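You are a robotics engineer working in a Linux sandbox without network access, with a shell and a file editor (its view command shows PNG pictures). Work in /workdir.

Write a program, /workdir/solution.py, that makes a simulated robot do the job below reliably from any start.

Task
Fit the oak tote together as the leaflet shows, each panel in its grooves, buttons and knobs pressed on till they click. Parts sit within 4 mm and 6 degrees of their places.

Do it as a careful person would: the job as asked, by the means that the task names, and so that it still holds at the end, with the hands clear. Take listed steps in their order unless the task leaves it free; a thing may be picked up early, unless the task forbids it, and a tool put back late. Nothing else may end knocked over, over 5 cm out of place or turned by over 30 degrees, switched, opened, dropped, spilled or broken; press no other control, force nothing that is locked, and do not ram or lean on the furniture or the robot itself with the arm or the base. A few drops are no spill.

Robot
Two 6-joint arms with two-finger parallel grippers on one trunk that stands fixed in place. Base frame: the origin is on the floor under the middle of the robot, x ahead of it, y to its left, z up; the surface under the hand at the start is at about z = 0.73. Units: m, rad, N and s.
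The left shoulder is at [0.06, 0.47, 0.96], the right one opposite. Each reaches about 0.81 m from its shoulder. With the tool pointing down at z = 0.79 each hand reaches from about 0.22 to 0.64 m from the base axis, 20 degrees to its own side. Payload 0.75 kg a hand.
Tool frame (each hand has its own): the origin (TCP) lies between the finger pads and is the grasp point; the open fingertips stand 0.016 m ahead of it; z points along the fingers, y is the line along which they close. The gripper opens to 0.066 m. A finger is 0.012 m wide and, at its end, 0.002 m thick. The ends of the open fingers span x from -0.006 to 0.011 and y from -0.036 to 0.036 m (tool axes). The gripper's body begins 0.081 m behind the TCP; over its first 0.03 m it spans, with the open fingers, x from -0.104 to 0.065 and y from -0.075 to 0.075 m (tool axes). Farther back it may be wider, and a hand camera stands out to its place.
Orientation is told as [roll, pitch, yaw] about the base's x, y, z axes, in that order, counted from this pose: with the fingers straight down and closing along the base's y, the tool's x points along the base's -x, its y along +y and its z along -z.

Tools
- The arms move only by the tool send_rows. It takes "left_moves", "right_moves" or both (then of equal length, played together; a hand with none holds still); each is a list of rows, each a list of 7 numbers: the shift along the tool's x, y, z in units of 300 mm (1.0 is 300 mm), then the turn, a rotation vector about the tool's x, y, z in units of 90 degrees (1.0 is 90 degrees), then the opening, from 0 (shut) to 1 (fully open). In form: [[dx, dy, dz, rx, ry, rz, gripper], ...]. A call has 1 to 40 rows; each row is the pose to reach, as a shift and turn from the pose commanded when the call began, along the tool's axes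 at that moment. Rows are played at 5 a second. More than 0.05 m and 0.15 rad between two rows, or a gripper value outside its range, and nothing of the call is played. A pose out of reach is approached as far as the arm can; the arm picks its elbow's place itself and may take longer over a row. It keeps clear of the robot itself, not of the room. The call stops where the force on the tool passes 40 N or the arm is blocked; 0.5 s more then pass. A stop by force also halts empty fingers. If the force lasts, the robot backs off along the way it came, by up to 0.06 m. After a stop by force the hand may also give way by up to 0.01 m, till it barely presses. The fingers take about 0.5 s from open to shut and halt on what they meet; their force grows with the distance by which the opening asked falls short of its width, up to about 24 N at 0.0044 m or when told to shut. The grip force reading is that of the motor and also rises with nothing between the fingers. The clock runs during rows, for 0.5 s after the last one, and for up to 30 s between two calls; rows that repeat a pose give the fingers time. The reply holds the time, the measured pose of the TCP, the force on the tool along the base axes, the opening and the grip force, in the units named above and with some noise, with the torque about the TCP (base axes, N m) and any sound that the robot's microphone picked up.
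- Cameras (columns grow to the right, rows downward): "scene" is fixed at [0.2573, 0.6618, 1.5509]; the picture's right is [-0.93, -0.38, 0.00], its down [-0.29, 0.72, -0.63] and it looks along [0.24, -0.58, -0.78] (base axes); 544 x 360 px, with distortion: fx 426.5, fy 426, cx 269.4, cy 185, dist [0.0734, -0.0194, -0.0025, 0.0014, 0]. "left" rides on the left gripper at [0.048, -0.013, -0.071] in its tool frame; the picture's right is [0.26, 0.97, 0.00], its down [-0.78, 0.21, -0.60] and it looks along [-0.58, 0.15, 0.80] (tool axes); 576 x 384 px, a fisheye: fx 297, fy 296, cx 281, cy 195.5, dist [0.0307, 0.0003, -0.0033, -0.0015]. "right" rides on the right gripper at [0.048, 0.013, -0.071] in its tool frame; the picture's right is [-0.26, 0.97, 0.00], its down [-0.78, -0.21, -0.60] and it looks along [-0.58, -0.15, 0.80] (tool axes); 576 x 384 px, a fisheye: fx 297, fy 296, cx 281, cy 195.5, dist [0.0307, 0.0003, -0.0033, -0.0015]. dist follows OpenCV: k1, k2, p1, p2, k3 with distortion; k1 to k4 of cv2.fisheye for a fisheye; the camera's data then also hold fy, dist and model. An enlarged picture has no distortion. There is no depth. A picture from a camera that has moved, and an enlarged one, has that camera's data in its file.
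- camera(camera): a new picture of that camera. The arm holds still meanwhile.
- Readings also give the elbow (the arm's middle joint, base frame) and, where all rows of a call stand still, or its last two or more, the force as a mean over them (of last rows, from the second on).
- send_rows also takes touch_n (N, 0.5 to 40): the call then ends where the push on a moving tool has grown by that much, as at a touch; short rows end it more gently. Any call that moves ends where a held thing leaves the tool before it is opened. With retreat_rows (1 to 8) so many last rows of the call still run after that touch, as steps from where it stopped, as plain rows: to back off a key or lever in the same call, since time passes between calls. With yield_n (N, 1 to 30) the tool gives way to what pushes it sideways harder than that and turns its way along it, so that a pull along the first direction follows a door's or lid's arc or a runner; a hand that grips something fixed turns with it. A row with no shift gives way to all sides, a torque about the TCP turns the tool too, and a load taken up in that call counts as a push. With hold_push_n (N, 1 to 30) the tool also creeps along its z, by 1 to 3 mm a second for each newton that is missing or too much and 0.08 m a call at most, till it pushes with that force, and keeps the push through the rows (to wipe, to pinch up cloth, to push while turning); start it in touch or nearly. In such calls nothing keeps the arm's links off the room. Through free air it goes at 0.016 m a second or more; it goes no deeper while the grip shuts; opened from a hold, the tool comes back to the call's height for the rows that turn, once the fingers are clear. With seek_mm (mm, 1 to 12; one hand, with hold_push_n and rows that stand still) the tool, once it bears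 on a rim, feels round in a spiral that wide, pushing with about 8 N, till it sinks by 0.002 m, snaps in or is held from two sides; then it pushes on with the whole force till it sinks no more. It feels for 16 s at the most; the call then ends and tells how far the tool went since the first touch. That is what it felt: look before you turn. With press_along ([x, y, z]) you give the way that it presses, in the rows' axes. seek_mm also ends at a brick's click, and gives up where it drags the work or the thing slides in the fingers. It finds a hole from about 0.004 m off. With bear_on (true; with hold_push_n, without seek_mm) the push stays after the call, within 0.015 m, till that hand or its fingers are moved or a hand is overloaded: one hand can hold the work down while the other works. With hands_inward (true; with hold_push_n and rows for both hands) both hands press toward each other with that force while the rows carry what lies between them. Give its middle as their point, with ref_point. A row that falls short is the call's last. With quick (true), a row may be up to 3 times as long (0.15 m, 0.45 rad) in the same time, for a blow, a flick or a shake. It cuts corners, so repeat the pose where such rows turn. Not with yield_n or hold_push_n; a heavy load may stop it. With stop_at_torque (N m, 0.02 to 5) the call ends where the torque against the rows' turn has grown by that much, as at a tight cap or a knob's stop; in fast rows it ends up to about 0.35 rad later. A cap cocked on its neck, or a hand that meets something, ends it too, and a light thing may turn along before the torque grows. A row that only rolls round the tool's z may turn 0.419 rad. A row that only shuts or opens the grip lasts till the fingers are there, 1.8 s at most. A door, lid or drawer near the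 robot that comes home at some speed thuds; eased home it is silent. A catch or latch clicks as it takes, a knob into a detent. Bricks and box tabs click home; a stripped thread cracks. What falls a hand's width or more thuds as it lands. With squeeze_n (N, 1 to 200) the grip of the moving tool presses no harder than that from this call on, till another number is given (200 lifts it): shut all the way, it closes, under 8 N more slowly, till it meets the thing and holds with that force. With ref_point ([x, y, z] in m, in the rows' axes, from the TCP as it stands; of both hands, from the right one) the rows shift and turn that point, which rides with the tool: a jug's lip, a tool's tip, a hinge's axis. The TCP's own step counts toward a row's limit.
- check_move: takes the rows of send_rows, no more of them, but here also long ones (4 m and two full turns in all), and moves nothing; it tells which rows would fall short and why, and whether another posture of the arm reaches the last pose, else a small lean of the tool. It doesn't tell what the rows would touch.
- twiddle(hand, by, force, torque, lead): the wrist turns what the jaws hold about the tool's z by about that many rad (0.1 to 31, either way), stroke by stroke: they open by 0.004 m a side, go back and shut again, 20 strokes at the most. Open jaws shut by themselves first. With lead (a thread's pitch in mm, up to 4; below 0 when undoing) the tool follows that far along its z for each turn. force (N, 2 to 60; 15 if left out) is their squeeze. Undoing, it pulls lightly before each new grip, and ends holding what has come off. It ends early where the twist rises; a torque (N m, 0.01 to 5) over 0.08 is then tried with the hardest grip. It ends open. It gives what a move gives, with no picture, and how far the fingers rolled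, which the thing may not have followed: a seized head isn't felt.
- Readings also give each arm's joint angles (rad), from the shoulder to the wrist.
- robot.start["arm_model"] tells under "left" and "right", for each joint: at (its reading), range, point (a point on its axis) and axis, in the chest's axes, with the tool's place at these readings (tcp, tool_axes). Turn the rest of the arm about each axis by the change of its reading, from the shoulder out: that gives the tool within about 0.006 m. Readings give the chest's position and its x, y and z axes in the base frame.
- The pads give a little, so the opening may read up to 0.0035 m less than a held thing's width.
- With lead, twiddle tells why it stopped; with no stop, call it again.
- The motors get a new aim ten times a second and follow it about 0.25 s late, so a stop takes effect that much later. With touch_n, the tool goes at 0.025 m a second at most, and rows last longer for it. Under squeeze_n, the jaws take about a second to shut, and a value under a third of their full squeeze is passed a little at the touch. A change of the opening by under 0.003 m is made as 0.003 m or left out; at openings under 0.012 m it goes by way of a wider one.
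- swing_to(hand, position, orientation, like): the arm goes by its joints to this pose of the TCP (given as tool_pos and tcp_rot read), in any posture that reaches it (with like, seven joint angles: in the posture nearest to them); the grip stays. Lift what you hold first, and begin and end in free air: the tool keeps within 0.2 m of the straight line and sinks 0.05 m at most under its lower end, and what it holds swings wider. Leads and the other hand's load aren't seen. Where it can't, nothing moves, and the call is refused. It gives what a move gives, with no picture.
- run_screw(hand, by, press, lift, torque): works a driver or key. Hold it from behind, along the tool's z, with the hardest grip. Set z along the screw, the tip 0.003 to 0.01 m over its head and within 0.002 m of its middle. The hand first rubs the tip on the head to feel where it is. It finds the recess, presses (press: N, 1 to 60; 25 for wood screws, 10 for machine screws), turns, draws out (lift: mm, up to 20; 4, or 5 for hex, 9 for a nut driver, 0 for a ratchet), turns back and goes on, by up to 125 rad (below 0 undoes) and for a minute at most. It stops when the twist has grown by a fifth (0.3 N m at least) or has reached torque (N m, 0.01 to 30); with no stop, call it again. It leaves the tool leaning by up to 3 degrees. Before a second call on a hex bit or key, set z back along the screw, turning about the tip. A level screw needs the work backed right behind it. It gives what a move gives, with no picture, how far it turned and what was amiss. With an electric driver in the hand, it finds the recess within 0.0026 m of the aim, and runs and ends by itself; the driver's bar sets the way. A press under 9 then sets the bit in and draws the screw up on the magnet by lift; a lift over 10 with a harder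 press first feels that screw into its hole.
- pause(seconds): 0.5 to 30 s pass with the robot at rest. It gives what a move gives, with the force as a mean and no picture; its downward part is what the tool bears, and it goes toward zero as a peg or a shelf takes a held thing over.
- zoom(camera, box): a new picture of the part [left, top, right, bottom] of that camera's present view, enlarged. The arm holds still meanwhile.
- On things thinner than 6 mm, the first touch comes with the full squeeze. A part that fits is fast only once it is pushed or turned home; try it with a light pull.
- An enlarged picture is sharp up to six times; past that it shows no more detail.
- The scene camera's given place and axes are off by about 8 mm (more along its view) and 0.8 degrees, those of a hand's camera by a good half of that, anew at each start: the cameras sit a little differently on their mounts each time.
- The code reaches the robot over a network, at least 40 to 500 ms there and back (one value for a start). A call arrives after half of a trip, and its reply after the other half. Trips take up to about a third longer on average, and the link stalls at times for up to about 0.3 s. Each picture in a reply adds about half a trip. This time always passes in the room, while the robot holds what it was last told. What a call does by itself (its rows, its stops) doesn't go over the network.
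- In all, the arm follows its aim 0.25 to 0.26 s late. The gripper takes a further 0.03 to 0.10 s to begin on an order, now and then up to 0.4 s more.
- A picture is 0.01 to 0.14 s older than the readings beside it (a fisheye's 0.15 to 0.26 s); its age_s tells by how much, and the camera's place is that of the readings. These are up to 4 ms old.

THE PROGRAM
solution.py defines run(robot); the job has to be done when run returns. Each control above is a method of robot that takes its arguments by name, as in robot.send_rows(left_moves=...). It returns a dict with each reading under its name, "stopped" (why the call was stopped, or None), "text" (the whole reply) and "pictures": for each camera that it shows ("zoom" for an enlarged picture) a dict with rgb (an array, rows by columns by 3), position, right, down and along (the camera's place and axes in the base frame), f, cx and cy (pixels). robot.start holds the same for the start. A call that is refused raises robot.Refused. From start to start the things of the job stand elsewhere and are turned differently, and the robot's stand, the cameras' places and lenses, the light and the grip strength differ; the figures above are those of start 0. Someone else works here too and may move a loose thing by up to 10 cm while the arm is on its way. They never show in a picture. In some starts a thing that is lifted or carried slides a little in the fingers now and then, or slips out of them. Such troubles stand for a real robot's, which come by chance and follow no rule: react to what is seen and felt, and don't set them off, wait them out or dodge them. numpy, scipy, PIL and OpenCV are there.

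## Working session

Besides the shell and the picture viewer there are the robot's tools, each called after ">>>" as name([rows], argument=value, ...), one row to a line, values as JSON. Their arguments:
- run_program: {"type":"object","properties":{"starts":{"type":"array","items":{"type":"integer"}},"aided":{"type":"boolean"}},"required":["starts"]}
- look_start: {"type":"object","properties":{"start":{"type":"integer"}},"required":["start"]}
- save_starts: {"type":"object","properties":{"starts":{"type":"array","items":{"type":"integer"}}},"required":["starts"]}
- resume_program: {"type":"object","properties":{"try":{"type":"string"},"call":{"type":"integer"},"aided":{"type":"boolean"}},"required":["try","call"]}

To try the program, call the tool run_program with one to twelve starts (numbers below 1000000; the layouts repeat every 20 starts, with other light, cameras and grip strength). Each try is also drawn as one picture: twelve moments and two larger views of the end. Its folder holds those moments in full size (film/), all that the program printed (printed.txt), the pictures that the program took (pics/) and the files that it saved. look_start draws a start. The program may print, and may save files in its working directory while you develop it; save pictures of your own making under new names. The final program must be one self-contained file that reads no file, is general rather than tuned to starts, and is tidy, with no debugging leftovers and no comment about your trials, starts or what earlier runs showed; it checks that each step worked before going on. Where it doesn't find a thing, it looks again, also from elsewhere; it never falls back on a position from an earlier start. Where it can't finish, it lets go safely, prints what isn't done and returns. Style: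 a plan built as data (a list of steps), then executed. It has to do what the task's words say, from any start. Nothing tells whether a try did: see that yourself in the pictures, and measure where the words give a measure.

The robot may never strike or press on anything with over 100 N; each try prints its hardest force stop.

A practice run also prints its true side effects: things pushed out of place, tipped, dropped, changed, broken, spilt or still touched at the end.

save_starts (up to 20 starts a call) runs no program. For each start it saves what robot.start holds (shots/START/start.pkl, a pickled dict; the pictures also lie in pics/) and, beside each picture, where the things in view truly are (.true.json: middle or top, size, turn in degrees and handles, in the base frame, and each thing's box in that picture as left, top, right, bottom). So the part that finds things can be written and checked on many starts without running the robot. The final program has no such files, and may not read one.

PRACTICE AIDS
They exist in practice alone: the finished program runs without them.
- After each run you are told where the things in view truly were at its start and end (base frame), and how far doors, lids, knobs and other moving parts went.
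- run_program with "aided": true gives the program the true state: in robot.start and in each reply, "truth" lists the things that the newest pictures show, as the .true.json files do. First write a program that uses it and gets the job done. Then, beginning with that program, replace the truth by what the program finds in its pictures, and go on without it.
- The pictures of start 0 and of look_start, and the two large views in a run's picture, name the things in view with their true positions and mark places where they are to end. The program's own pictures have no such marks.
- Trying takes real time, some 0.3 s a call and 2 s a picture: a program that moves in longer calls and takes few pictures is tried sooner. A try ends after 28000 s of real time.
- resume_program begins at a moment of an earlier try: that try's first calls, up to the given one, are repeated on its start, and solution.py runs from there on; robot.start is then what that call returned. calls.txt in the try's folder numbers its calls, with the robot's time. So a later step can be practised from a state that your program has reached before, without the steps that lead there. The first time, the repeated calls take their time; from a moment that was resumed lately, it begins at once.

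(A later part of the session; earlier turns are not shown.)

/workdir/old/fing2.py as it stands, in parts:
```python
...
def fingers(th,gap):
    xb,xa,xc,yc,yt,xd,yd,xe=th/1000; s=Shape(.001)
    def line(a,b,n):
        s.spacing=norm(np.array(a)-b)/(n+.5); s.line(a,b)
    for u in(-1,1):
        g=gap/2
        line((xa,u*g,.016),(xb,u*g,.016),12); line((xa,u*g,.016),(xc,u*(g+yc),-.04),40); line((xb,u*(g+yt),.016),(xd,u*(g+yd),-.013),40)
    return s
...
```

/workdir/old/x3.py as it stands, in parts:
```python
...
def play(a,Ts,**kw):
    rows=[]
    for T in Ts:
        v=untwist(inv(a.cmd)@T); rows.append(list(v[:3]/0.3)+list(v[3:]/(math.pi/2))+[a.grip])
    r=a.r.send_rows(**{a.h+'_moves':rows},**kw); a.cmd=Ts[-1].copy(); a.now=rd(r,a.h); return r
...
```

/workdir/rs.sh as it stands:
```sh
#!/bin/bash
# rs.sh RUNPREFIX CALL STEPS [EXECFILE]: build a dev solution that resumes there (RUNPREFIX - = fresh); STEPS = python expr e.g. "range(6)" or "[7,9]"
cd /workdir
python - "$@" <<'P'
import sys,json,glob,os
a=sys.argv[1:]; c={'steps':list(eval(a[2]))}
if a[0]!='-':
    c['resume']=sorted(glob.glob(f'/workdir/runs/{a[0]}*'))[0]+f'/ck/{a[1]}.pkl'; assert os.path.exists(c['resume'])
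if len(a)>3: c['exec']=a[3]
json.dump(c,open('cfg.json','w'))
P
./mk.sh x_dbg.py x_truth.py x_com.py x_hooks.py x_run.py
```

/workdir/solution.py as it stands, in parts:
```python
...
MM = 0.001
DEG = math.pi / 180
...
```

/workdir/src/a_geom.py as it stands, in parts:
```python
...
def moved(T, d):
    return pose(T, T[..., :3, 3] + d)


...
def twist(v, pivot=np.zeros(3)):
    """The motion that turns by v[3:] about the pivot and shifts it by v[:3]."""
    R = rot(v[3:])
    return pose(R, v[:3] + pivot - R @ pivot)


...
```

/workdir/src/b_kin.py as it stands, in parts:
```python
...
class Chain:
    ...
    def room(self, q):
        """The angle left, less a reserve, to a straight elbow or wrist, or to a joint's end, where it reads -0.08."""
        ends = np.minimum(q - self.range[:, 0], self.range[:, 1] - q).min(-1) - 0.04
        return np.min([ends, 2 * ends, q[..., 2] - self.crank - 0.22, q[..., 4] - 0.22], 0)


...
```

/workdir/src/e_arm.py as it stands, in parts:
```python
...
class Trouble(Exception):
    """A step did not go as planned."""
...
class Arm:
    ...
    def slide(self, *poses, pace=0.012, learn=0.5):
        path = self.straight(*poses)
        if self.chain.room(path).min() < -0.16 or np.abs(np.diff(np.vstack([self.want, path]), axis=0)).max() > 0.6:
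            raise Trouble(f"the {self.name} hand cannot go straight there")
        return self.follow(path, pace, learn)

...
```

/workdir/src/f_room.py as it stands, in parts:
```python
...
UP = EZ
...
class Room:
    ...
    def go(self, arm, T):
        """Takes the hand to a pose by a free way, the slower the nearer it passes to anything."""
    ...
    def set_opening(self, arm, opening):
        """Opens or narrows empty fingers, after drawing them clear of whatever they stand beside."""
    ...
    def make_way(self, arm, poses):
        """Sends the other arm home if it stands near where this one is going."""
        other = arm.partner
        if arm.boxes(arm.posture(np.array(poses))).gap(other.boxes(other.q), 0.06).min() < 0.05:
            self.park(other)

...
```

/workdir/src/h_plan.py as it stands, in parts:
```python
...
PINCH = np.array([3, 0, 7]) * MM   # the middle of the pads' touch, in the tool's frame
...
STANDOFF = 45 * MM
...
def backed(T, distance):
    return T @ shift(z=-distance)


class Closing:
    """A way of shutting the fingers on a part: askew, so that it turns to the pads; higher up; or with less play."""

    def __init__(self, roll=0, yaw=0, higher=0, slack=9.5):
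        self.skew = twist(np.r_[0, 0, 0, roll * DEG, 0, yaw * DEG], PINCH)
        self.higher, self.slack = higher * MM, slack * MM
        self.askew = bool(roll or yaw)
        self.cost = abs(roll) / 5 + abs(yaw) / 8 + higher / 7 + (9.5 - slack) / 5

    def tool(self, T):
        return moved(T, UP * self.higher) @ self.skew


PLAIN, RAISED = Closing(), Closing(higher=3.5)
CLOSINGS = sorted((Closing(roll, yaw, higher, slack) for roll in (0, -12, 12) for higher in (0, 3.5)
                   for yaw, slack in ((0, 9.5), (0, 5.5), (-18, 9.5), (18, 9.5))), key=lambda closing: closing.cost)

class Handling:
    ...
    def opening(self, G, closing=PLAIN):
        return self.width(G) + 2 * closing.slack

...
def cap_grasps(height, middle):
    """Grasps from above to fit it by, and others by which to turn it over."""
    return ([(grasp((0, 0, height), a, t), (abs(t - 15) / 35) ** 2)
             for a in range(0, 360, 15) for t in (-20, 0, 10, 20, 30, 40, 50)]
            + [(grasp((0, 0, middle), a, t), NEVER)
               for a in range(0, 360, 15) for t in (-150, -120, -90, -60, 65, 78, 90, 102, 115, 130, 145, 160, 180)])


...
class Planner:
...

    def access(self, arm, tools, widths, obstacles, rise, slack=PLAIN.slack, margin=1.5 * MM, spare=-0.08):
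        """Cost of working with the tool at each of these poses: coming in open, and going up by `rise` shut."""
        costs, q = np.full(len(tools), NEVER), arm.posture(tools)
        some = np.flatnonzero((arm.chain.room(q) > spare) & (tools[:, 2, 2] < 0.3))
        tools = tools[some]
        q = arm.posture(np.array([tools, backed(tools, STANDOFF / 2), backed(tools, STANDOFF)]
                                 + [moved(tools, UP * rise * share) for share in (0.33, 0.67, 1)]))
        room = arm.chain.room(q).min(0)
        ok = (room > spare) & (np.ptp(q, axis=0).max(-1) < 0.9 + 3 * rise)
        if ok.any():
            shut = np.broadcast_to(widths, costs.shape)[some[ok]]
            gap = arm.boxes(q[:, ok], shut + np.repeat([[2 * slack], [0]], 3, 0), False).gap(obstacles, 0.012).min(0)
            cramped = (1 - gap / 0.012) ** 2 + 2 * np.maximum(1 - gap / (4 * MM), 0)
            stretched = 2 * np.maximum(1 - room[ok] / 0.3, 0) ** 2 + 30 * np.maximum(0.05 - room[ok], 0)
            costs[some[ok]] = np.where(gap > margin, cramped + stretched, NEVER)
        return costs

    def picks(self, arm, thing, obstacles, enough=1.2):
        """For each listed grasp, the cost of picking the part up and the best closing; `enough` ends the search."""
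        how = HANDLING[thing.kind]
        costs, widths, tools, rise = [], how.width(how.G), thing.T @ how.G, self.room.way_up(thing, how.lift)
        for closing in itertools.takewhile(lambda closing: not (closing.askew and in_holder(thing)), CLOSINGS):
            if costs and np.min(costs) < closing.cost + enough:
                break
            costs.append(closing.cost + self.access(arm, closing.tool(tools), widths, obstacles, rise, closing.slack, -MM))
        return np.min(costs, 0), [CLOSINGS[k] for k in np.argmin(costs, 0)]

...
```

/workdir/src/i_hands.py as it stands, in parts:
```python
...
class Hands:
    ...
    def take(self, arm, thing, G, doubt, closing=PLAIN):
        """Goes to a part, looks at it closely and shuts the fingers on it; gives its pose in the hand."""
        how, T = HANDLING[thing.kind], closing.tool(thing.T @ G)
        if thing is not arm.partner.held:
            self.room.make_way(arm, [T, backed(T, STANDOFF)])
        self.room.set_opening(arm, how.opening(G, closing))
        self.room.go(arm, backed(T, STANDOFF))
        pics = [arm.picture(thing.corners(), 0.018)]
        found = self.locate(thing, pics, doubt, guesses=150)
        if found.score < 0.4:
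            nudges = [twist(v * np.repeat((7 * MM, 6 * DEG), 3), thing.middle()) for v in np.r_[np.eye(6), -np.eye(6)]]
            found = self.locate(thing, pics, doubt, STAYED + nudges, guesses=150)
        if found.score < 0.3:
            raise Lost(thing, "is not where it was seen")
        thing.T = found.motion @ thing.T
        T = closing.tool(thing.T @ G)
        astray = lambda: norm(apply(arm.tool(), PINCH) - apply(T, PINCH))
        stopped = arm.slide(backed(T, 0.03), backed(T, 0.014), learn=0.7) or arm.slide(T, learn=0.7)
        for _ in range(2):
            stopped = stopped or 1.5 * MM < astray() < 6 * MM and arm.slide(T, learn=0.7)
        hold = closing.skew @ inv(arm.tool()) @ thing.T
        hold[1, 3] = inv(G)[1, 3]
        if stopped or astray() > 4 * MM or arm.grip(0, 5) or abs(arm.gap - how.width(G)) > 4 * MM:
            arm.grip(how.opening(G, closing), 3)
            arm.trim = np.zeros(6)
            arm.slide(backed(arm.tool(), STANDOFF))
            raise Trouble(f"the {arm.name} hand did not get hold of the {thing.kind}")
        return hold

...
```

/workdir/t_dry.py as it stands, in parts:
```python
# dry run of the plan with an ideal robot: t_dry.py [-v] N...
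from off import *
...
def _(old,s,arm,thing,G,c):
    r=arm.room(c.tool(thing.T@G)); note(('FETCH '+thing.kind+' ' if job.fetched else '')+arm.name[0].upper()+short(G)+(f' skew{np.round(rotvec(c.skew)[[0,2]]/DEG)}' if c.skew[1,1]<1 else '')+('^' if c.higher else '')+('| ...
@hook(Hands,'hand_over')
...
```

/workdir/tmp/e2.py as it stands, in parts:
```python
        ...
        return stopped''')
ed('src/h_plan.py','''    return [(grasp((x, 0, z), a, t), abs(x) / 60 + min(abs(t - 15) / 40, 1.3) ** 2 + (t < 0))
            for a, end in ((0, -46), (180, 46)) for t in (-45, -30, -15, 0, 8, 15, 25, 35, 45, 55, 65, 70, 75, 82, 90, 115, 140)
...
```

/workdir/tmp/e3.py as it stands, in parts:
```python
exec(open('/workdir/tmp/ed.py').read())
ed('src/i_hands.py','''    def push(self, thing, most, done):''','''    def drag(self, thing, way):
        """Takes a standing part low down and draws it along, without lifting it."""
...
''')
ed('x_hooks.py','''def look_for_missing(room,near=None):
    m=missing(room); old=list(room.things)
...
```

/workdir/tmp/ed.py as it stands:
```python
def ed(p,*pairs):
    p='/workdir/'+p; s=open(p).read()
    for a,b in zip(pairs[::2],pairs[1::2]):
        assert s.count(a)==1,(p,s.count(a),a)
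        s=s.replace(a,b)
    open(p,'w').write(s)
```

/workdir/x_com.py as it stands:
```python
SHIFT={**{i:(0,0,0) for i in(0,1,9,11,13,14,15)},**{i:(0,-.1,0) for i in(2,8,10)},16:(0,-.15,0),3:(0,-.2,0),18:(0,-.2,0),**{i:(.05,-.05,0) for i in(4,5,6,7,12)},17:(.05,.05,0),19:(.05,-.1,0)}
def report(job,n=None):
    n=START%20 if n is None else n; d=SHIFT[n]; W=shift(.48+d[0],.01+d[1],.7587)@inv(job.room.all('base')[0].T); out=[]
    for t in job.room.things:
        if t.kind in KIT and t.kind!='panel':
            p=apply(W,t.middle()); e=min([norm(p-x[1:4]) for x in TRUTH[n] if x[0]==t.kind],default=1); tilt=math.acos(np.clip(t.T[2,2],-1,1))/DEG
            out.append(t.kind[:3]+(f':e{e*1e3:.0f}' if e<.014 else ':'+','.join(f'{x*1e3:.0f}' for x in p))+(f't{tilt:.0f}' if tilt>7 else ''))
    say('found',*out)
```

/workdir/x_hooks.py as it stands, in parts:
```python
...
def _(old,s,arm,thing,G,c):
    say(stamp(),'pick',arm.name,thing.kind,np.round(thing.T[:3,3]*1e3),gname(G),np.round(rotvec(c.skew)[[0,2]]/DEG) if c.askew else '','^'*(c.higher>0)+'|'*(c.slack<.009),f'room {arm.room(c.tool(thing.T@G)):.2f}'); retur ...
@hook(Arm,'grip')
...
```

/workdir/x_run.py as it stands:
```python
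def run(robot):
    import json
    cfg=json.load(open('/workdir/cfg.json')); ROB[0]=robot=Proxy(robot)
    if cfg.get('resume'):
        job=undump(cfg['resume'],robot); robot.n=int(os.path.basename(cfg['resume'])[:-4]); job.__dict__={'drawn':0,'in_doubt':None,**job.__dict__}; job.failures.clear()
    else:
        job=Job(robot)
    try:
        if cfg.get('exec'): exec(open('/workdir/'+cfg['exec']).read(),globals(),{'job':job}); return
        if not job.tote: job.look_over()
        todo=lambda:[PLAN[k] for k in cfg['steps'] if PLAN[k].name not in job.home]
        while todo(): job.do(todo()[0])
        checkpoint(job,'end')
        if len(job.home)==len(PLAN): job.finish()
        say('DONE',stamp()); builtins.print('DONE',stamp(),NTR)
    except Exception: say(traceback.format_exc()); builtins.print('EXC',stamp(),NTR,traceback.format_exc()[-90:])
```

```bash
cd /workdir && export OMP_NUM_THREADS=1 OPENBLAS_NUM_THREADS=1 && cp -r src bak/src_c10a && python - <<'E'
exec(open('/workdir/tmp/ed.py').read())
ed('src/h_plan.py',
'''    """A way of shutting the fingers on a part: askew, so that it turns to the pads; higher up; or with less play."""

    def __init__(self, roll=0, yaw=0, higher=0, slack=9.5):
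        self.skew = twist(np.r_[0, 0, 0, roll * DEG, 0, yaw * DEG], PINCH)
        self.higher, self.slack = higher * MM, slack * MM
        self.askew = bool(roll or yaw)
        self.cost = abs(roll) / 5 + abs(yaw) / 8 + higher / 7 + (9.5 - slack) / 5

    def tool(self, T):
        return moved(T, UP * self.higher) @ self.skew
''',
'''    """A way of shutting the fingers on a part: askew, so that it turns to the pads; higher up; with less play; or
    after lowering them on either side of it, where there is no room to come in along the fingers."""

    def __init__(self, roll=0, yaw=0, higher=0, slack=9.5, lowered=False):
        self.skew = twist(np.r_[0, 0, 0, roll * DEG, 0, yaw * DEG], PINCH)
        self.higher, self.slack, self.lowered = higher * MM, slack * MM, lowered
        self.askew = bool(roll or yaw)
        self.cost = abs(roll) / 5 + abs(yaw) / 8 + higher / 7 + (9.5 - slack) / 5 + 2.5 * lowered

    def tool(self, T):
        return moved(T, UP * self.higher) @ self.skew

    def before(self, T, distance):
        """The tool's pose at some distance on its way in to T."""
        return moved(T, UP * distance) if self.lowered else backed(T, distance)
''',
'''CLOSINGS = sorted((Closing(roll, yaw, higher, slack) for roll in (0, -12, 12) for higher in (0, 3.5)
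''',
'''CLOSINGS = sorted((Closing(roll, yaw, higher, slack, lowered) for higher in (0, 3.5)
                   for roll, lowered in ((0, False), (-12, False), (12, False), (0, True))
''',
'''    def access(self, arm, tools, widths, obstacles, rise, slack=PLAIN.slack, margin=1.5 * MM, spare=-0.08):''',
'''    def access(self, arm, tools, widths, obstacles, rise, closing=PLAIN, margin=1.5 * MM, spare=-0.08):''',
'''        some = np.flatnonzero((arm.chain.room(q) > spare) & (tools[:, 2, 2] < 0.3))
''',
'''        askant = closing.lowered & (np.abs(tools[:, 2, 1]) > 0.2)
        some = np.flatnonzero((arm.chain.room(q) > spare) & (tools[:, 2, 2] < 0.3) & ~askant)
''',
'''np.array([tools, backed(tools, STANDOFF / 2), backed(tools, STANDOFF)]''','''np.array([closing.before(tools, STANDOFF * share) for share in (0, 0.5, 1)]''',
'''shut + np.repeat([[2 * slack], [0]], 3, 0)''','''shut + np.repeat([[2 * closing.slack], [0]], 3, 0)''',
'''rise, closing.slack, -MM))''','''rise, closing, -MM))''',
'''for t in (-150, -120, -90, -60, 65, 78, 90, 102, 115, 130, 145, 160, 180)])''','''for t in (-150, -120, -90, -60, 65, 78, 90, 102, 115, 130, 138, 146, 160, 180)])''')
ed('src/i_hands.py',
'''            self.room.make_way(arm, [T, backed(T, STANDOFF)])
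        self.room.set_opening(arm, how.opening(G, closing))
        self.room.go(arm, backed(T, STANDOFF))''',
'''            self.room.make_way(arm, [T, closing.before(T, STANDOFF)])
        self.room.set_opening(arm, how.opening(G, closing))
        self.room.go(arm, closing.before(T, STANDOFF))''',
'''arm.slide(backed(T, 0.03), backed(T, 0.014), learn=0.7)''','''arm.slide(closing.before(T, 0.03), closing.before(T, 0.014), learn=0.7)''',
'''            arm.slide(backed(arm.tool(), STANDOFF))
            raise Trouble(f"the {arm.name} hand did not''','''            arm.slide(closing.before(arm.tool(), STANDOFF))
            raise Trouble(f"the {arm.name} hand did not''')
ed('t_dry.py',"('|' if c.slack<.009 else '')","('|' if c.slack<.009 else '')+(' LOWERED gap' if c.lowered else '')")
ed('x_hooks.py',"'|'*(c.slack<.009)","'|'*(c.slack<.009)+' LOWERED'*c.lowered")
E
cat load.py | head -20; (python t_dry.py 12 10 2 > tmp/dry_a.txt 2>&1 &) ; python t_dry.py 3 14 11 > tmp/dry_b.txt 2>&1; sleep 20; cat tmp/dry_a.txt tmp/dry_b.txt | cut -c1-700
```

```text
from dev import *
for _f in sorted(glob.glob('/workdir/src/*.py')): exec(compile(open(_f).read(),_f,'exec'))
12 98s 0: FETCH corner post R(0,55)t55 skew[-12.   0.] REST[341 -68 755] L(0,65)t78 PASS(0,122)t45 > | 4: L(0,55)t102 PASS(0,14)t140 PASS(0,35)t25 > | 6: R(28,0)t65 PASS(-14,16)t55 > drop34 room0.10 | 15: L(0,12)t40^ REST[341 -68 739] R(0,12)t0 > | 18: R(0,11)t138 LOWERED gap room0.00 PASS(0,15)t40 >
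10 105s 3: L(0,35)t45 REST[295  32 755] R(0,35)t25 > | 4: L(0,55)t55 REST[295  32 755] L(0,35)t25 > | 5: L(0,14)t128 skew[12. 18.]^ room0.03 PASS(0,35)t25 > | 6: R(28,0)t65 PASS(0,16)t55 > drop24 room0.08 | 8: R(0,0)t0 > drop52 | 13: L(0,12)t0 REST[295  32 739] R(0,12)t0 > | 14: L(0,12)t0 !! near left button: no free way for the right hand > | 15: L(0,12)t10^ REST[295  32 739] R(0,12)t0 >
3 92s 1: R(0,122)t65 room0.03 > | 6: R(14,25)t15 > drop52 | 13: L(0,12)t0 REST[346  24 758] R(0,12)t0 > | 15: L(0,12)t40^ REST[346  24 758] R(0,12)t0 > | 16: R(0,0)t90 skew[-12.   0.]^ > gap2.1
14 94s 0: FETCH button L(0,12)t30^ REST[385 223 760] FETCH knob R(0,15)t30^ REST[351 -28 740] L(0,95)t45 > | 13: L(0,12)t0 REST[301 122 740] R(0,12)t30^ >
11 68s 3: L(0,35)t15 REST[302 -17 755] R(0,35)t25 > | 5: L(0,55)t30 skew[ 0. 18.] REST[302  23 755] R(0,35)t15 > | 7: R(0,25)t35 > room0.09
```

```bash
cd /workdir && ./rs.sh - 0 "range(19)"
```

```text
05:42:55
```

>>> run_program(starts=[52,59,40,41,42,43,44,45,46,47])

```text
start 52: the program ran to its end; ended at 1070 s after 432 calls; force stops 0; side effects: tt panel0 is still touched; picture: runs/030_start52/film.png
truly, at the start (base frame, m): corner post middle [0.415, 0.393, 0.748], turned 11.0 degrees; corner post middle [0.452, 0.329, 0.752], turned 142.0 degrees; corner post middle [0.636, -0.028, 0.787], turned 1.0 degrees; corner post middle [0.638, 0.178, 0.787], turned 128.0 degrees; tall post middle [0.57, 0.175, 0.835], turned -90.0 degrees; tall post middle [0.57, 0.241, 0.835], turned -90.0 degrees; ply panel middle [0.385, -0.28, 0.778], turned -90.0 degrees; ply panel middle [0.431, -0.28, 0.778], turned -90.0 degrees; ply panel middle [0.477, -0.28, 0.778], turned -90.0 degrees; ply panel middle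 [0.523, -0.28, 0.778], turned -90.0 degrees; ply panel middle [0.569, -0.28, 0.778], turned -90.0 degrees; ply panel middle [0.615, -0.28, 0.778], turned -90.0 degrees; carrying bar middle [0.415, 0.066, 0.749], turned -82.0 degrees; red button middle [0.317, 0.063, 0.744], turned 27.0 degrees; red button middle [0.484, 0.28, 0.748], turned -4.0 degrees; red button middle [0.317, 0.163, 0.744], turned 102.0 degrees
truly, at the end (base frame, m): corner post middle [0.472, 0.076, 0.791], turned -89.0 degrees; corner post middle [0.472, -0.156, 0.791], turned 0.0 degrees; corner post middle [0.588, -0.156, 0.791], turned 90.0 degrees; corner post middle [0.588, 0.076, 0.791], turned 180.0 degrees; tall post middle [0.588, -0.04, 0.835], turned 90.0 degrees; tall post middle [0.472, -0.04, 0.835], turned -90.0 degrees; ply panel middle [0.386, -0.277, 0.833], turned -90.0 degrees; ply panel middle [0.431, -0.28, 0.778], turned -90.0 degrees; ply panel middle [0.588, 0.017, 0.794], turned -90.0 degrees; ply panel middle [0.523, -0.28, 0.778], turned -90.0 degrees; ply panel middle [0.569, -0.28, 0.778], turned -90.0 degrees; ply panel middle [0.615, -0.28, 0.778], turned -90.0 degrees; carrying bar middle [0.415, 0.066, 0.749], turned -82.0 degrees; red button middle [0.677, 0.238, 0.748], turned -3.0 degrees; red button middle [0.317, 0.063, 0.744], turned 27.0 degrees; red button middle [0.484, 0.28, 0.748], turned -4.0 degrees
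EXC [432 t1069 cpu134] [0]                                              ~~~~~^^^
IndexError: list index out of range

start 59: the program ran to its end; ended at 586 s after 230 calls; force stops 0; side effects: tt corner0 is still touched; picture: runs/030_start59/film.png
truly, at the start (base frame, m): corner post middle [0.633, 0.285, 0.787], turned -86.0 degrees; corner post middle [0.331, -0.032, 0.787], turned -175.0 degrees; corner post middle [0.657, 0.138, 0.787], turned 110.0 degrees; corner post middle [0.618, 0.084, 0.787], turned -143.0 degrees; tall post middle [0.57, 0.125, 0.835], turned -90.0 degrees; tall post middle [0.57, 0.191, 0.835], turned -90.0 degrees; ply panel middle [0.385, -0.33, 0.778], turned -90.0 degrees; ply panel middle [0.431, -0.33, 0.778], turned -90.0 degrees; ply panel middle [0.477, -0.33, 0.778], turned -90.0 degrees; ply panel middle [0.523, -0.33, 0.778], turned -90.0 degrees; ply panel middle [0.569, -0.33, 0.778], turned -90.0 degrees; ply panel middle [0.615, -0.33, 0.778], turned -90.0 degrees; carrying bar middle [0.321, 0.132, 0.747], turned 100.0 degrees; red button middle [0.481, 0.321, 0.744], turned 108.0 degrees; red button middle [0.663, 0.209, 0.748], turned 14.0 degrees; red button middle [0.416, 0.269, 0.748], turned 97.0 degrees
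truly, at the end (base frame, m): corner post middle [0.352, -0.056, 0.809], turned -179.0 degrees; corner post middle [0.588, 0.026, 0.791], turned 180.0 degrees; corner post middle [0.657, 0.138, 0.787], turned 110.0 degrees; corner post middle [0.618, 0.084, 0.787], turned -143.0 degrees; tall post middle [0.588, -0.09, 0.835], turned 90.0 degrees; tall post middle [0.472, -0.09, 0.835], turned -90.0 degrees; ply panel middle [0.385, -0.33, 0.778], turned -90.0 degrees; ply panel middle [0.431, -0.33, 0.778], turned -90.0 degrees; ply panel middle [0.477, -0.33, 0.778], turned -90.0 degrees; ply panel middle [0.523, -0.33, 0.778], turned -90.0 degrees; ply panel middle [0.569, -0.33, 0.778], turned -90.0 degrees; ply panel middle [0.615, -0.33, 0.778], turned -90.0 degrees; carrying bar middle [0.32, 0.132, 0.747], turned 100.0 degrees; red button middle [0.481, 0.321, 0.744], turned 108.0 degrees; red button middle [0.663, 0.209, 0.748], turned 14.0 degrees; red button middle [0.416, 0.269, 0.748], turned 97.0 degrees
EXC [230 t586 cpu75] [0]                                              ~~~~~^^^
IndexError: list index out of range

start 40: the program ran to its end; ended at 1132 s after 491 calls; force stops 0; side effects: tt panel0 is still touched; picture: runs/030_start40/film.png
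truly, at the start (base frame, m): corner post middle [0.591, 0.397, 0.787], turned -169.0 degrees; corner post middle [0.593, 0.229, 0.787], turned 108.0 degrees; corner post middle [0.356, 0.16, 0.787], turned -177.0 degrees; corner post middle [0.533, 0.177, 0.787], turned -68.0 degrees; tall post middle [0.52, 0.225, 0.835], turned -90.0 degrees; tall post middle [0.52, 0.291, 0.835], turned -90.0 degrees; ply panel middle [0.335, -0.23, 0.778], turned -90.0 degrees; ply panel middle [0.381, -0.23, 0.778], turned -90.0 degrees; ply panel middle [0.427, -0.23, 0.778], turned -90.0 degrees; ply panel middle [0.473, -0.23, 0.778], turned -90.0 degrees; ply panel middle [0.519, -0.23, 0.778], turned -90.0 degrees; ply panel middle [0.565, -0.23, 0.778], turned -90.0 degrees; carrying bar middle [0.307, -0.034, 0.749], turned 59.0 degrees; red button middle [0.274, 0.323, 0.746], turned -153.0 degrees; red button middle [0.631, 0.167, 0.748], turned -100.0 degrees; red button middle [0.379, 0.342, 0.748], turned -111.0 degrees
truly, at the end (base frame, m): corner post middle [0.423, 0.126, 0.791], turned -90.0 degrees; corner post middle [0.423, -0.106, 0.791], turned 0.0 degrees; corner post middle [0.538, 0.126, 0.791], turned 179.0 degrees; corner post middle [0.539, -0.106, 0.791], turned 89.0 degrees; tall post middle [0.423, 0.01, 0.835], turned -90.0 degrees; tall post middle [0.539, 0.01, 0.835], turned -93.0 degrees; ply panel middle [0.332, -0.229, 0.824], turned -90.0 degrees; ply panel middle [0.538, -0.048, 0.794], turned -89.0 degrees; ply panel middle [0.539, 0.068, 0.794], turned -90.0 degrees; ply panel middle [0.473, -0.23, 0.778], turned -90.0 degrees; ply panel middle [0.519, -0.23, 0.778], turned -90.0 degrees; ply panel middle [0.565, -0.23, 0.778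], turned -90.0 degrees; carrying bar middle [0.307, -0.034, 0.749], turned 59.0 degrees; red button middle [0.273, 0.323, 0.745], turned -153.0 degrees; red button middle [0.631, 0.167, 0.748], turned -100.0 degrees; red button middle [0.379, 0.342, 0.748], turned -111.0 degrees
EXC [491 t1131 cpu138] [0]                                              ~~~~~^^^
IndexError: list index out of range

start 41: the program ran to its end; ended at 1137 s after 577 calls; force stops 0; side effects: tt panel4 is still touched; picture: runs/030_start41/film.png
truly, at the start (base frame, m): corner post middle [0.571, 0.217, 0.787], turned -99.0 degrees; corner post middle [0.44, 0.457, 0.754], turned 147.0 degrees; corner post middle [0.629, 0.241, 0.787], turned -39.0 degrees; corner post middle [0.271, 0.362, 0.778], turned -56.0 degrees; tall post middle [0.52, 0.225, 0.835], turned -90.0 degrees; tall post middle [0.52, 0.291, 0.835], turned -90.0 degrees; ply panel middle [0.335, -0.23, 0.778], turned -90.0 degrees; ply panel middle [0.381, -0.23, 0.778], turned -90.0 degrees; ply panel middle [0.427, -0.23, 0.778], turned -90.0 degrees; ply panel middle [0.473, -0.23, 0.778], turned -90.0 degrees; ply panel middle [0.519, -0.23, 0.778], turned -90.0 degrees; ply panel middle [0.565, -0.23, 0.778], turned -90.0 degrees; carrying bar middle [0.342, -0.07, 0.749], turned 112.0 degrees; red button middle [0.409, 0.186, 0.748], turned -28.0 degrees; red button middle [0.303, 0.288, 0.748], turned 88.0 degrees; red button middle [0.605, 0.359, 0.748], turned 87.0 degrees
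truly, at the end (base frame, m): corner post middle [0.539, 0.125, 0.791], turned -179.0 degrees; corner post middle [0.538, -0.107, 0.791], turned 90.0 degrees; corner post middle [0.423, 0.125, 0.791], turned -89.0 degrees; corner post middle [0.423, -0.107, 0.791], turned 0.0 degrees; tall post middle [0.423, 0.009, 0.835], turned -90.0 degrees; tall post middle [0.539, 0.009, 0.835], turned -90.0 degrees; ply panel middle [0.335, -0.23, 0.778], turned -90.0 degrees; ply panel middle [0.381, -0.23, 0.778], turned -90.0 degrees; ply panel middle [0.539, 0.066, 0.794], turned -90.0 degrees; ply panel middle [0.539, -0.05, 0.794], turned -90.0 degrees; ply panel middle [0.289, -0.075, 0.906], turned -68.0 degrees; ply panel middle [0.565, -0.23, 0.778], turned -90.0 degrees; carrying bar middle [0.342, -0.07, 0.749], turned 112.0 degrees; red button middle [0.409, 0.186, 0.748], turned -28.0 degrees; red button middle [0.303, 0.288, 0.748], turned 88.0 degrees; red button middle [0.605, 0.359, 0.748], turned 87.0 degrees
EXC [577 t1136 cpu165] [0]                                              ~~~~~^^^
IndexError: list index out of range

start 42: the program ran to its end; ended at 1495 s after 754 calls; force stops 0; side effects: tt button0 is still touched; picture: runs/030_start42/film.png
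truly, at the start (base frame, m): corner post middle [0.307, -0.138, 0.787], turned -28.0 degrees; corner post middle [0.296, 0.326, 0.778], turned 145.0 degrees; corner post middle [0.495, 0.357, 0.752], turned 83.0 degrees; corner post middle [0.306, -0.029, 0.787], turned -6.0 degrees; tall post middle [0.52, 0.125, 0.835], turned -90.0 degrees; tall post middle [0.52, 0.191, 0.835], turned -90.0 degrees; ply panel middle [0.335, -0.33, 0.778], turned -90.0 degrees; ply panel middle [0.381, -0.33, 0.778], turned -90.0 degrees; ply panel middle [0.427, -0.33, 0.778], turned -90.0 degrees; ply panel middle [0.473, -0.33, 0.778], turned -90.0 degrees; ply panel middle [0.519, -0.33, 0.778], turned -90.0 degrees; ply panel middle [0.565, -0.33, 0.778], turned -90.0 degrees; carrying bar middle [0.289, -0.303, 0.749], turned -92.0 degrees; red button middle [0.303, 0.134, 0.748], turned 31.0 degrees; red button middle [0.545, 0.078, 0.748], turned -7.0 degrees; red button middle [0.353, 0.307, 0.748], turned -178.0 degrees
truly, at the end (base frame, m): corner post middle [0.538, -0.206, 0.791], turned 90.0 degrees; corner post middle [0.538, 0.026, 0.791], turned 179.0 degrees; corner post middle [0.422, -0.206, 0.791], turned 1.0 degrees; corner post middle [0.422, 0.026, 0.791], turned -89.0 degrees; tall post middle [0.422, -0.09, 0.835], turned -93.0 degrees; tall post middle [0.538, -0.09, 0.835], turned -91.0 degrees; ply panel middle [0.48, 0.026, 0.794], turned 0.0 degrees; ply panel middle [0.48, -0.206, 0.794], turned 0.0 degrees; ply panel middle [0.422, -0.148, 0.794], turned -89.0 degrees; ply panel middle [0.538, -0.032, 0.794], turned -90.0 degrees; ply panel middle [0.538, -0.149, 0.794], turned 90.0 degrees; ply panel middle [0.422, -0.032, 0.794],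 turned -90.0 degrees; carrying bar middle [0.289, -0.303, 0.749], turned -92.0 degrees; red button middle [0.42, 0.026, 0.881], turned 77.0 degrees; red button middle [0.538, 0.026, 0.84], turned -6.0 degrees; red button middle [0.353, 0.307, 0.748], turned -178.0 degrees
EXC [754 t1495 cpu207] [1]                                              ~~~~~^^^
IndexError: list index out of range

start 43: the program ran to its end; ended at 1827 s after 923 calls; force stops 0; side effects: none; picture: runs/030_start43/film.png
truly, at the start (base frame, m): corner post middle [0.366, -0.27, 0.787], turned -29.0 degrees; corner post middle [0.347, -0.05, 0.752], turned -16.0 degrees; corner post middle [0.606, -0.094, 0.787], turned -8.0 degrees; corner post middle [0.545, 0.186, 0.787], turned -72.0 degrees; tall post middle [0.52, 0.025, 0.835], turned -90.0 degrees; tall post middle [0.52, 0.091, 0.835], turned -90.0 degrees; ply panel middle [0.335, -0.43, 0.778], turned -90.0 degrees; ply panel middle [0.381, -0.43, 0.778], turned -90.0 degrees; ply panel middle [0.427, -0.43, 0.778], turned -90.0 degrees; ply panel middle [0.473, -0.43, 0.778], turned -90.0 degrees; ply panel middle [0.519, -0.43, 0.778], turned -90.0 degrees; ply panel middle [0.565, -0.43, 0.778], turned -90.0 degrees; carrying bar middle [0.255, -0.076, 0.743], turned -89.0 degrees; red button middle [0.285, 0.14, 0.748], turned -174.0 degrees; red button middle [0.605, 0.072, 0.748], turned 90.0 degrees; red button middle [0.463, 0.218, 0.745], turned 152.0 degrees
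truly, at the end (base frame, m): corner post middle [0.538, -0.074, 0.791], turned -180.0 degrees; corner post middle [0.421, -0.306, 0.791], turned 0.0 degrees; corner post middle [0.537, -0.306, 0.791], turned 91.0 degrees; corner post middle [0.422, -0.074, 0.791], turned -89.0 degrees; tall post middle [0.538, -0.19, 0.835], turned -90.0 degrees; tall post middle [0.422, -0.19, 0.835], turned -90.0 degrees; ply panel middle [0.538, -0.247, 0.794], turned -90.0 degrees; ply panel middle [0.421, -0.132, 0.794], turned -90.0 degrees; ply panel middle [0.538, -0.132, 0.794], turned -90.0 degrees; ply panel middle [0.421, -0.248, 0.794], turned -90.0 degrees; ply panel middle [0.479, -0.074, 0.794], turned -1.0 degrees; ply panel middle [0.479, -0.307, 0.794], turned 0.0 degrees; carrying bar middle [0.479, -0.19, 0.909], turned 0.0 degrees; red button middle [0.538, -0.074, 0.84], turned 173.0 degrees; red button middle [0.421, -0.306, 0.84], turned -151.0 degrees; red button middle [0.537, -0.306, 0.84], turned 79.0 degrees
DONE [923 t1827 cpu257] [0]

start 44: the program ran to its end; ended at 1001 s after 482 calls; force stops 0; side effects: tt panel0 is still touched; picture: runs/030_start44/film.png
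truly, at the start (base frame, m): corner post middle [0.317, 0.307, 0.778], turned 13.0 degrees; corner post middle [0.501, 0.375, 0.778], turned -146.0 degrees; corner post middle [0.361, 0.107, 0.787], turned -21.0 degrees; corner post middle [0.32, 0.185, 0.778], turned -156.0 degrees; tall post middle [0.57, 0.175, 0.835], turned -90.0 degrees; tall post middle [0.57, 0.241, 0.835], turned -90.0 degrees; ply panel middle [0.385, -0.28, 0.778], turned -90.0 degrees; ply panel middle [0.431, -0.28, 0.778], turned -90.0 degrees; ply panel middle [0.477, -0.28, 0.778], turned -90.0 degrees; ply panel middle [0.523, -0.28, 0.778], turned -90.0 degrees; ply panel middle [0.569, -0.28, 0.778], turned -90.0 degrees; ply panel middle [0.615, -0.28, 0.778], turned -90.0 degrees; carrying bar middle [0.363, -0.087, 0.749], turned -72.0 degrees; red button middle [0.664, 0.228, 0.748], turned -21.0 degrees; walnut knob middle [0.338, -0.429, 0.752], turned -21.0 degrees; walnut knob middle [0.645, -0.18, 0.752], turned 45.0 degrees
truly, at the end (base frame, m): corner post middle [0.472, -0.156, 0.791], turned 0.0 degrees; corner post middle [0.589, 0.075, 0.791], turned 180.0 degrees; corner post middle [0.588, -0.157, 0.791], turned 90.0 degrees; corner post middle [0.473, 0.076, 0.791], turned -90.0 degrees; tall post middle [0.588, -0.041, 0.835], turned 90.0 degrees; tall post middle [0.473, -0.04, 0.835], turned -90.0 degrees; ply panel middle [0.379, -0.083, 0.905], turned -51.0 degrees; ply panel middle [0.588, 0.017, 0.794], turned 90.0 degrees; ply panel middle [0.523, -0.28, 0.778], turned -90.0 degrees; ply panel middle [0.569, -0.28, 0.778], turned -90.0 degrees; ply panel middle [0.615, -0.28, 0.778], turned -90.0 degrees; carrying bar middle [0.363, -0.087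, 0.749], turned -72.0 degrees; red button middle [0.638, 0.379, 0.739], turned 179.0 degrees; red button middle [0.64, 0.148, 0.748], turned 150.0 degrees; red button middle [0.664, 0.228, 0.748], turned -21.0 degrees; red button middle [0.633, 0.313, 0.748], turned -132.0 degrees
EXC [482 t1000 cpu133] [0]                                              ~~~~~^^^
IndexError: list index out of range

start 45: the program ran to its end; ended at 1399 s after 668 calls; force stops 0; side effects: tt panel2 is still touched; picture: runs/030_start45/film.png
truly, at the start (base frame, m): corner post middle [0.589, 0.283, 0.787], turned 93.0 degrees; corner post middle [0.565, 0.34, 0.787], turned -167.0 degrees; corner post middle [0.517, 0.345, 0.787], turned -104.0 degrees; corner post middle [0.314, 0.216, 0.778], turned 100.0 degrees; tall post middle [0.57, 0.175, 0.835], turned -90.0 degrees; tall post middle [0.57, 0.241, 0.835], turned -90.0 degrees; ply panel middle [0.385, -0.28, 0.778], turned -90.0 degrees; ply panel middle [0.431, -0.28, 0.778], turned -90.0 degrees; ply panel middle [0.477, -0.28, 0.778], turned -90.0 degrees; ply panel middle [0.523, -0.28, 0.778], turned -90.0 degrees; ply panel middle [0.569, -0.28, 0.778], turned -90.0 degrees; ply panel middle [0.615, -0.28, 0.778], turned -90.0 degrees; carrying bar middle [0.371, -0.023, 0.749], turned 39.0 degrees; red button middle [0.317, 0.313, 0.744], turned -145.0 degrees; red button middle [0.44, 0.377, 0.739], turned -118.0 degrees; red button middle [0.346, 0.379, 0.739], turned -165.0 degrees
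truly, at the end (base frame, m): corner post middle [0.588, -0.156, 0.791], turned 91.0 degrees; corner post middle [0.472, -0.157, 0.791], turned 0.0 degrees; corner post middle [0.472, 0.075, 0.791], turned -90.0 degrees; corner post middle [0.588, 0.076, 0.791], turned -180.0 degrees; tall post middle [0.588, -0.04, 0.835], turned 89.0 degrees; tall post middle [0.472, -0.04, 0.835], turned -89.0 degrees; ply panel middle [0.588, -0.098, 0.794], turned 90.0 degrees; ply panel middle [0.588, 0.018, 0.794], turned -90.0 degrees; ply panel middle [0.295, 0.101, 0.9], turned -93.0 degrees; ply panel middle [0.523, -0.28, 0.778], turned -90.0 degrees; ply panel middle [0.569, -0.28, 0.778], turned -90.0 degrees; ply panel middle [0.615, -0.28, 0.778], turned -90.0 degrees; carrying bar middle [0.371, -0.023, 0.749], turned 39.0 degrees; red button middle [0.317, 0.313, 0.744], turned -146.0 degrees; red button middle [0.44, 0.377, 0.739], turned -118.0 degrees; red button middle [0.346, 0.379, 0.739], turned -165.0 degrees
EXC [668 t1398 cpu163] [1]                                              ~~~~~^^^
IndexError: list index out of range

start 46: the program ran to its end; ended at 1962 s after 1039 calls; force stops 0; side effects: none; picture: runs/030_start46/film.png
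truly, at the start (base frame, m): corner post middle [0.311, -0.111, 0.778], turned -103.0 degrees; corner post middle [0.373, 0.067, 0.787], turned -168.0 degrees; corner post middle [0.459, 0.304, 0.787], turned 41.0 degrees; corner post middle [0.584, 0.341, 0.787], turned -34.0 degrees; tall post middle [0.57, 0.175, 0.835], turned -90.0 degrees; tall post middle [0.57, 0.241, 0.835], turned -90.0 degrees; ply panel middle [0.385, -0.28, 0.778], turned -90.0 degrees; ply panel middle [0.431, -0.28, 0.778], turned -90.0 degrees; ply panel middle [0.477, -0.28, 0.778], turned -90.0 degrees; ply panel middle [0.523, -0.28, 0.778], turned -90.0 degrees; ply panel middle [0.569, -0.28, 0.778], turned -90.0 degrees; ply panel middle [0.615, -0.28, 0.778], turned -90.0 degrees; carrying bar middle [0.385, -0.04, 0.749], turned -88.0 degrees; red button middle [0.322, 0.217, 0.745], turned 171.0 degrees; red button middle [0.664, 0.317, 0.748], turned 105.0 degrees; red button middle [0.344, 0.152, 0.748], turned -141.0 degrees
truly, at the end (base frame, m): corner post middle [0.589, -0.156, 0.791], turned 90.0 degrees; corner post middle [0.472, 0.076, 0.791], turned -90.0 degrees; corner post middle [0.589, 0.076, 0.791], turned 178.0 degrees; corner post middle [0.472, -0.156, 0.791], turned -1.0 degrees; tall post middle [0.589, -0.04, 0.835], turned 90.0 degrees; tall post middle [0.472, -0.04, 0.835], turned -90.0 degrees; ply panel middle [0.473, -0.098, 0.794], turned 90.0 degrees; ply panel middle [0.472, 0.018, 0.794], turned -90.0 degrees; ply panel middle [0.588, 0.018, 0.794], turned -90.0 degrees; ply panel middle [0.588, -0.098, 0.794], turned -90.0 degrees; ply panel middle [0.53, 0.076, 0.794], turned 0.0 degrees; ply panel middle [0.53, -0.156, 0.794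], turned 180.0 degrees; carrying bar middle [0.53, -0.04, 0.909], turned 180.0 degrees; red button middle [0.589, 0.076, 0.84], turned -56.0 degrees; red button middle [0.472, 0.076, 0.84], turned 60.0 degrees; red button middle [0.589, -0.156, 0.84], turned -127.0 degrees
DONE [1039 t1962 cpu233] [0]

start 47: the program ran to its end; ended at 2286 s after 1120 calls; force stops 0; side effects: none; picture: runs/030_start47/film.png
truly, at the start (base frame, m): corner post middle [0.532, 0.294, 0.787], turned -128.0 degrees; corner post middle [0.422, 0.287, 0.787], turned 95.0 degrees; corner post middle [0.744, 0.261, 0.743], turned 96.0 degrees; corner post middle [0.389, 0.122, 0.787], turned -98.0 degrees; tall post middle [0.57, 0.175, 0.835], turned -90.0 degrees; tall post middle [0.57, 0.241, 0.835], turned -90.0 degrees; ply panel middle [0.385, -0.28, 0.778], turned -90.0 degrees; ply panel middle [0.431, -0.28, 0.778], turned -90.0 degrees; ply panel middle [0.477, -0.28, 0.778], turned -90.0 degrees; ply panel middle [0.523, -0.28, 0.778], turned -90.0 degrees; ply panel middle [0.569, -0.28, 0.778], turned -90.0 degrees; ply panel middle [0.615, -0.28, 0.778], turned -90.0 degrees; carrying bar middle [0.37, -0.026, 0.749], turned 63.0 degrees; red button middle [0.441, 0.127, 0.748], turned 103.0 degrees; red button middle [0.4, 0.38, 0.739], turned 64.0 degrees; red button middle [0.625, 0.153, 0.748], turned 157.0 degrees
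truly, at the end (base frame, m): corner post middle [0.472, 0.075, 0.791], turned -90.0 degrees; corner post middle [0.589, 0.075, 0.791], turned 180.0 degrees; corner post middle [0.588, -0.157, 0.791], turned 90.0 degrees; corner post middle [0.472, -0.157, 0.791], turned 0.0 degrees; tall post middle [0.588, -0.041, 0.835], turned 90.0 degrees; tall post middle [0.472, -0.041, 0.835], turned -90.0 degrees; ply panel middle [0.589, 0.016, 0.794], turned -91.0 degrees; ply panel middle [0.588, -0.1, 0.794], turned -90.0 degrees; ply panel middle [0.472, 0.018, 0.794], turned -90.0 degrees; ply panel middle [0.531, 0.075, 0.794], turned -1.0 degrees; ply panel middle [0.472, -0.1, 0.794], turned -90.0 degrees; ply panel middle [0.529, -0.157, 0.794], turned -180.0 degrees; carrying bar middle [0.529, -0.042, 0.909], turned 0.0 degrees; red button middle [0.588, -0.157, 0.84], turned 97.0 degrees; red button middle [0.472, -0.157, 0.84], turned 161.0 degrees; red button middle [0.589, 0.075, 0.84], turned 158.0 degrees
DONE [1120 t2286 cpu279] [2]
```

```bash
cd /workdir && for s in 52 59 40 41 42 44 45; do tail -12 runs/030_start$s/out.txt | grep -v '\^' | tail -7 | cut -c1-200 | tail -4; done; grep -E "PRINT|SLIP|searched" runs/030_start*/out.txt | cut -c6-220
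```

```text
  File "solution.py", line 2714, in _
    if ways>1 or slip(h,arm.hold)>.5: say(f'  hold v{n}','own' if pics[-1].arm is arm else 'side' if len(pics)==1 else 'both','SLIP'*int(slip(h,arm.hold)>1),tw(untwist(arm.hold@inv(h),PINCH)),*[f'{f.s
IndexError: list index out of range

  File "solution.py", line 2714, in _
    if ways>1 or slip(h,arm.hold)>.5: say(f'  hold v{n}','own' if pics[-1].arm is arm else 'side' if len(pics)==1 else 'both','SLIP'*int(slip(h,arm.hold)>1),tw(untwist(arm.hold@inv(h),PINCH)),*[f'{f.s
IndexError: list index out of range

  File "solution.py", line 2714, in _
    if ways>1 or slip(h,arm.hold)>.5: say(f'  hold v{n}','own' if pics[-1].arm is arm else 'side' if len(pics)==1 else 'both','SLIP'*int(slip(h,arm.hold)>1),tw(untwist(arm.hold@inv(h),PINCH)),*[f'{f.s
IndexError: list index out of range

  File "solution.py", line 2714, in _
    if ways>1 or slip(h,arm.hold)>.5: say(f'  hold v{n}','own' if pics[-1].arm is arm else 'side' if len(pics)==1 else 'both','SLIP'*int(slip(h,arm.hold)>1),tw(untwist(arm.hold@inv(h),PINCH)),*[f'{f.s
IndexError: list index out of range

  File "solution.py", line 2714, in _
    if ways>1 or slip(h,arm.hold)>.5: say(f'  hold v{n}','own' if pics[-1].arm is arm else 'side' if len(pics)==1 else 'both','SLIP'*int(slip(h,arm.hold)>1),tw(untwist(arm.hold@inv(h),PINCH)),*[f'{f.s
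IndexError: list index out of range

  File "solution.py", line 2714, in _
    if ways>1 or slip(h,arm.hold)>.5: say(f'  hold v{n}','own' if pics[-1].arm is arm else 'side' if len(pics)==1 else 'both','SLIP'*int(slip(h,arm.hold)>1),tw(untwist(arm.hold@inv(h),PINCH)),*[f'{f.s
IndexError: list index out of range

  File "solution.py", line 2714, in _
    if ways>1 or slip(h,arm.hold)>.5: say(f'  hold v{n}','own' if pics[-1].arm is arm else 'side' if len(pics)==1 else 'both','SLIP'*int(slip(h,arm.hold)>1),tw(untwist(arm.hold@inv(h),PINCH)),*[f'{f.s
IndexError: list index out of range

030_start40/out.txt:  hold v121 own SLIP [ 7.  -0.9 12.  -0.1 -2.5 -0.7] 0.56/9 0.56/11 gap 4.8
030_start40/out.txt:    if ways>1 or slip(h,arm.hold)>.5: say(f'  hold v{n}','own' if pics[-1].arm is arm else 'side' if len(pics)==1 else 'both','SLIP'*int(slip(h,arm.hold)>1),tw(untwist(arm.hold@inv(h),PINCH)),*[f
030_start41/out.txt:  hold v157 own SLIP [-3.5 -0.4 -4.   0.1 -2.4  0.5] 0.39/6 0.45/7 gap 5.1
030_start41/out.txt:    if ways>1 or slip(h,arm.hold)>.5: say(f'  hold v{n}','own' if pics[-1].arm is arm else 'side' if len(pics)==1 else 'both','SLIP'*int(slip(h,arm.hold)>1),tw(untwist(arm.hold@inv(h),PINCH)),*[f
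030_start42/out.txt:PRINT [750 t1479 cpu205] near left button: no free way for the right hand
030_start42/out.txt:    if ways>1 or slip(h,arm.hold)>.5: say(f'  hold v{n}','own' if pics[-1].arm is arm else 'side' if len(pics)==1 else 'both','SLIP'*int(slip(h,arm.hold)>1),tw(untwist(arm.hold@inv(h),PINCH)),*[f
030_start44/out.txt:  hold v125 own SLIP [ 7.  -1.2 14.8 -0.4 -2.2 -1.2] 0.52/8 0.55/11 gap 4.9
030_start44/out.txt:    if ways>1 or slip(h,arm.hold)>.5: say(f'  hold v{n}','own' if pics[-1].arm is arm else 'side' if len(pics)==1 else 'both','SLIP'*int(slip(h,arm.hold)>1),tw(untwist(arm.hold@inv(h),PINCH)),*[f
030_start45/out.txt:PRINT [289 t630 cpu81] far right post: the left hand did not get hold of the corner post
030_start45/out.txt:  hold v173 own SLIP [ 6.8 -0.  13.9 -1.  -1.7  1.1] 0.50/9 0.56/11 gap 4.9
030_start45/out.txt:    if ways>1 or slip(h,arm.hold)>.5: say(f'  hold v{n}','own' if pics[-1].arm is arm else 'side' if len(pics)==1 else 'both','SLIP'*int(slip(h,arm.hold)>1),tw(untwist(arm.hold@inv(h),PINCH)),*[f
030_start47/out.txt:PRINT [211 t498 cpu74] far right post: the left hand was stopped: stopped in row 6 (left hand): the held thing left the tool; the commanded pose is now the measured one
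030_start47/out.txt:PRINT [211 t498 cpu74] far right post: the corner post is not between the fingers
030_start47/out.txt:[220 t516 cpu79] searched {'corner post': 1} found [('corner post', array([704., 220., 749.]), 99)]
030_start52/out.txt:  hold v109 own SLIP [-0.  -0.6  4.  -0.5  0.8  0.6] 0.50/8 0.56/10 gap 4.8
030_start52/out.txt:    if ways>1 or slip(h,arm.hold)>.5: say(f'  hold v{n}','own' if pics[-1].arm is arm else 'side' if len(pics)==1 else 'both','SLIP'*int(slip(h,arm.hold)>1),tw(untwist(arm.hold@inv(h),PINCH)),*[f
030_start59/out.txt:  hold v47 own SLIP [ 5.2  0.   9.8  0.4 -2.2  0. ] 0.32/10 0.42/18 gap 25.1
030_start59/out.txt:    if ways>1 or slip(h,arm.hold)>.5: say(f'  hold v{n}','own' if pics[-1].arm is arm else 'side' if len(pics)==1 else 'both','SLIP'*int(slip(h,arm.hold)>1),tw(untwist(arm.hold@inv(h),PINCH)),*[f
```

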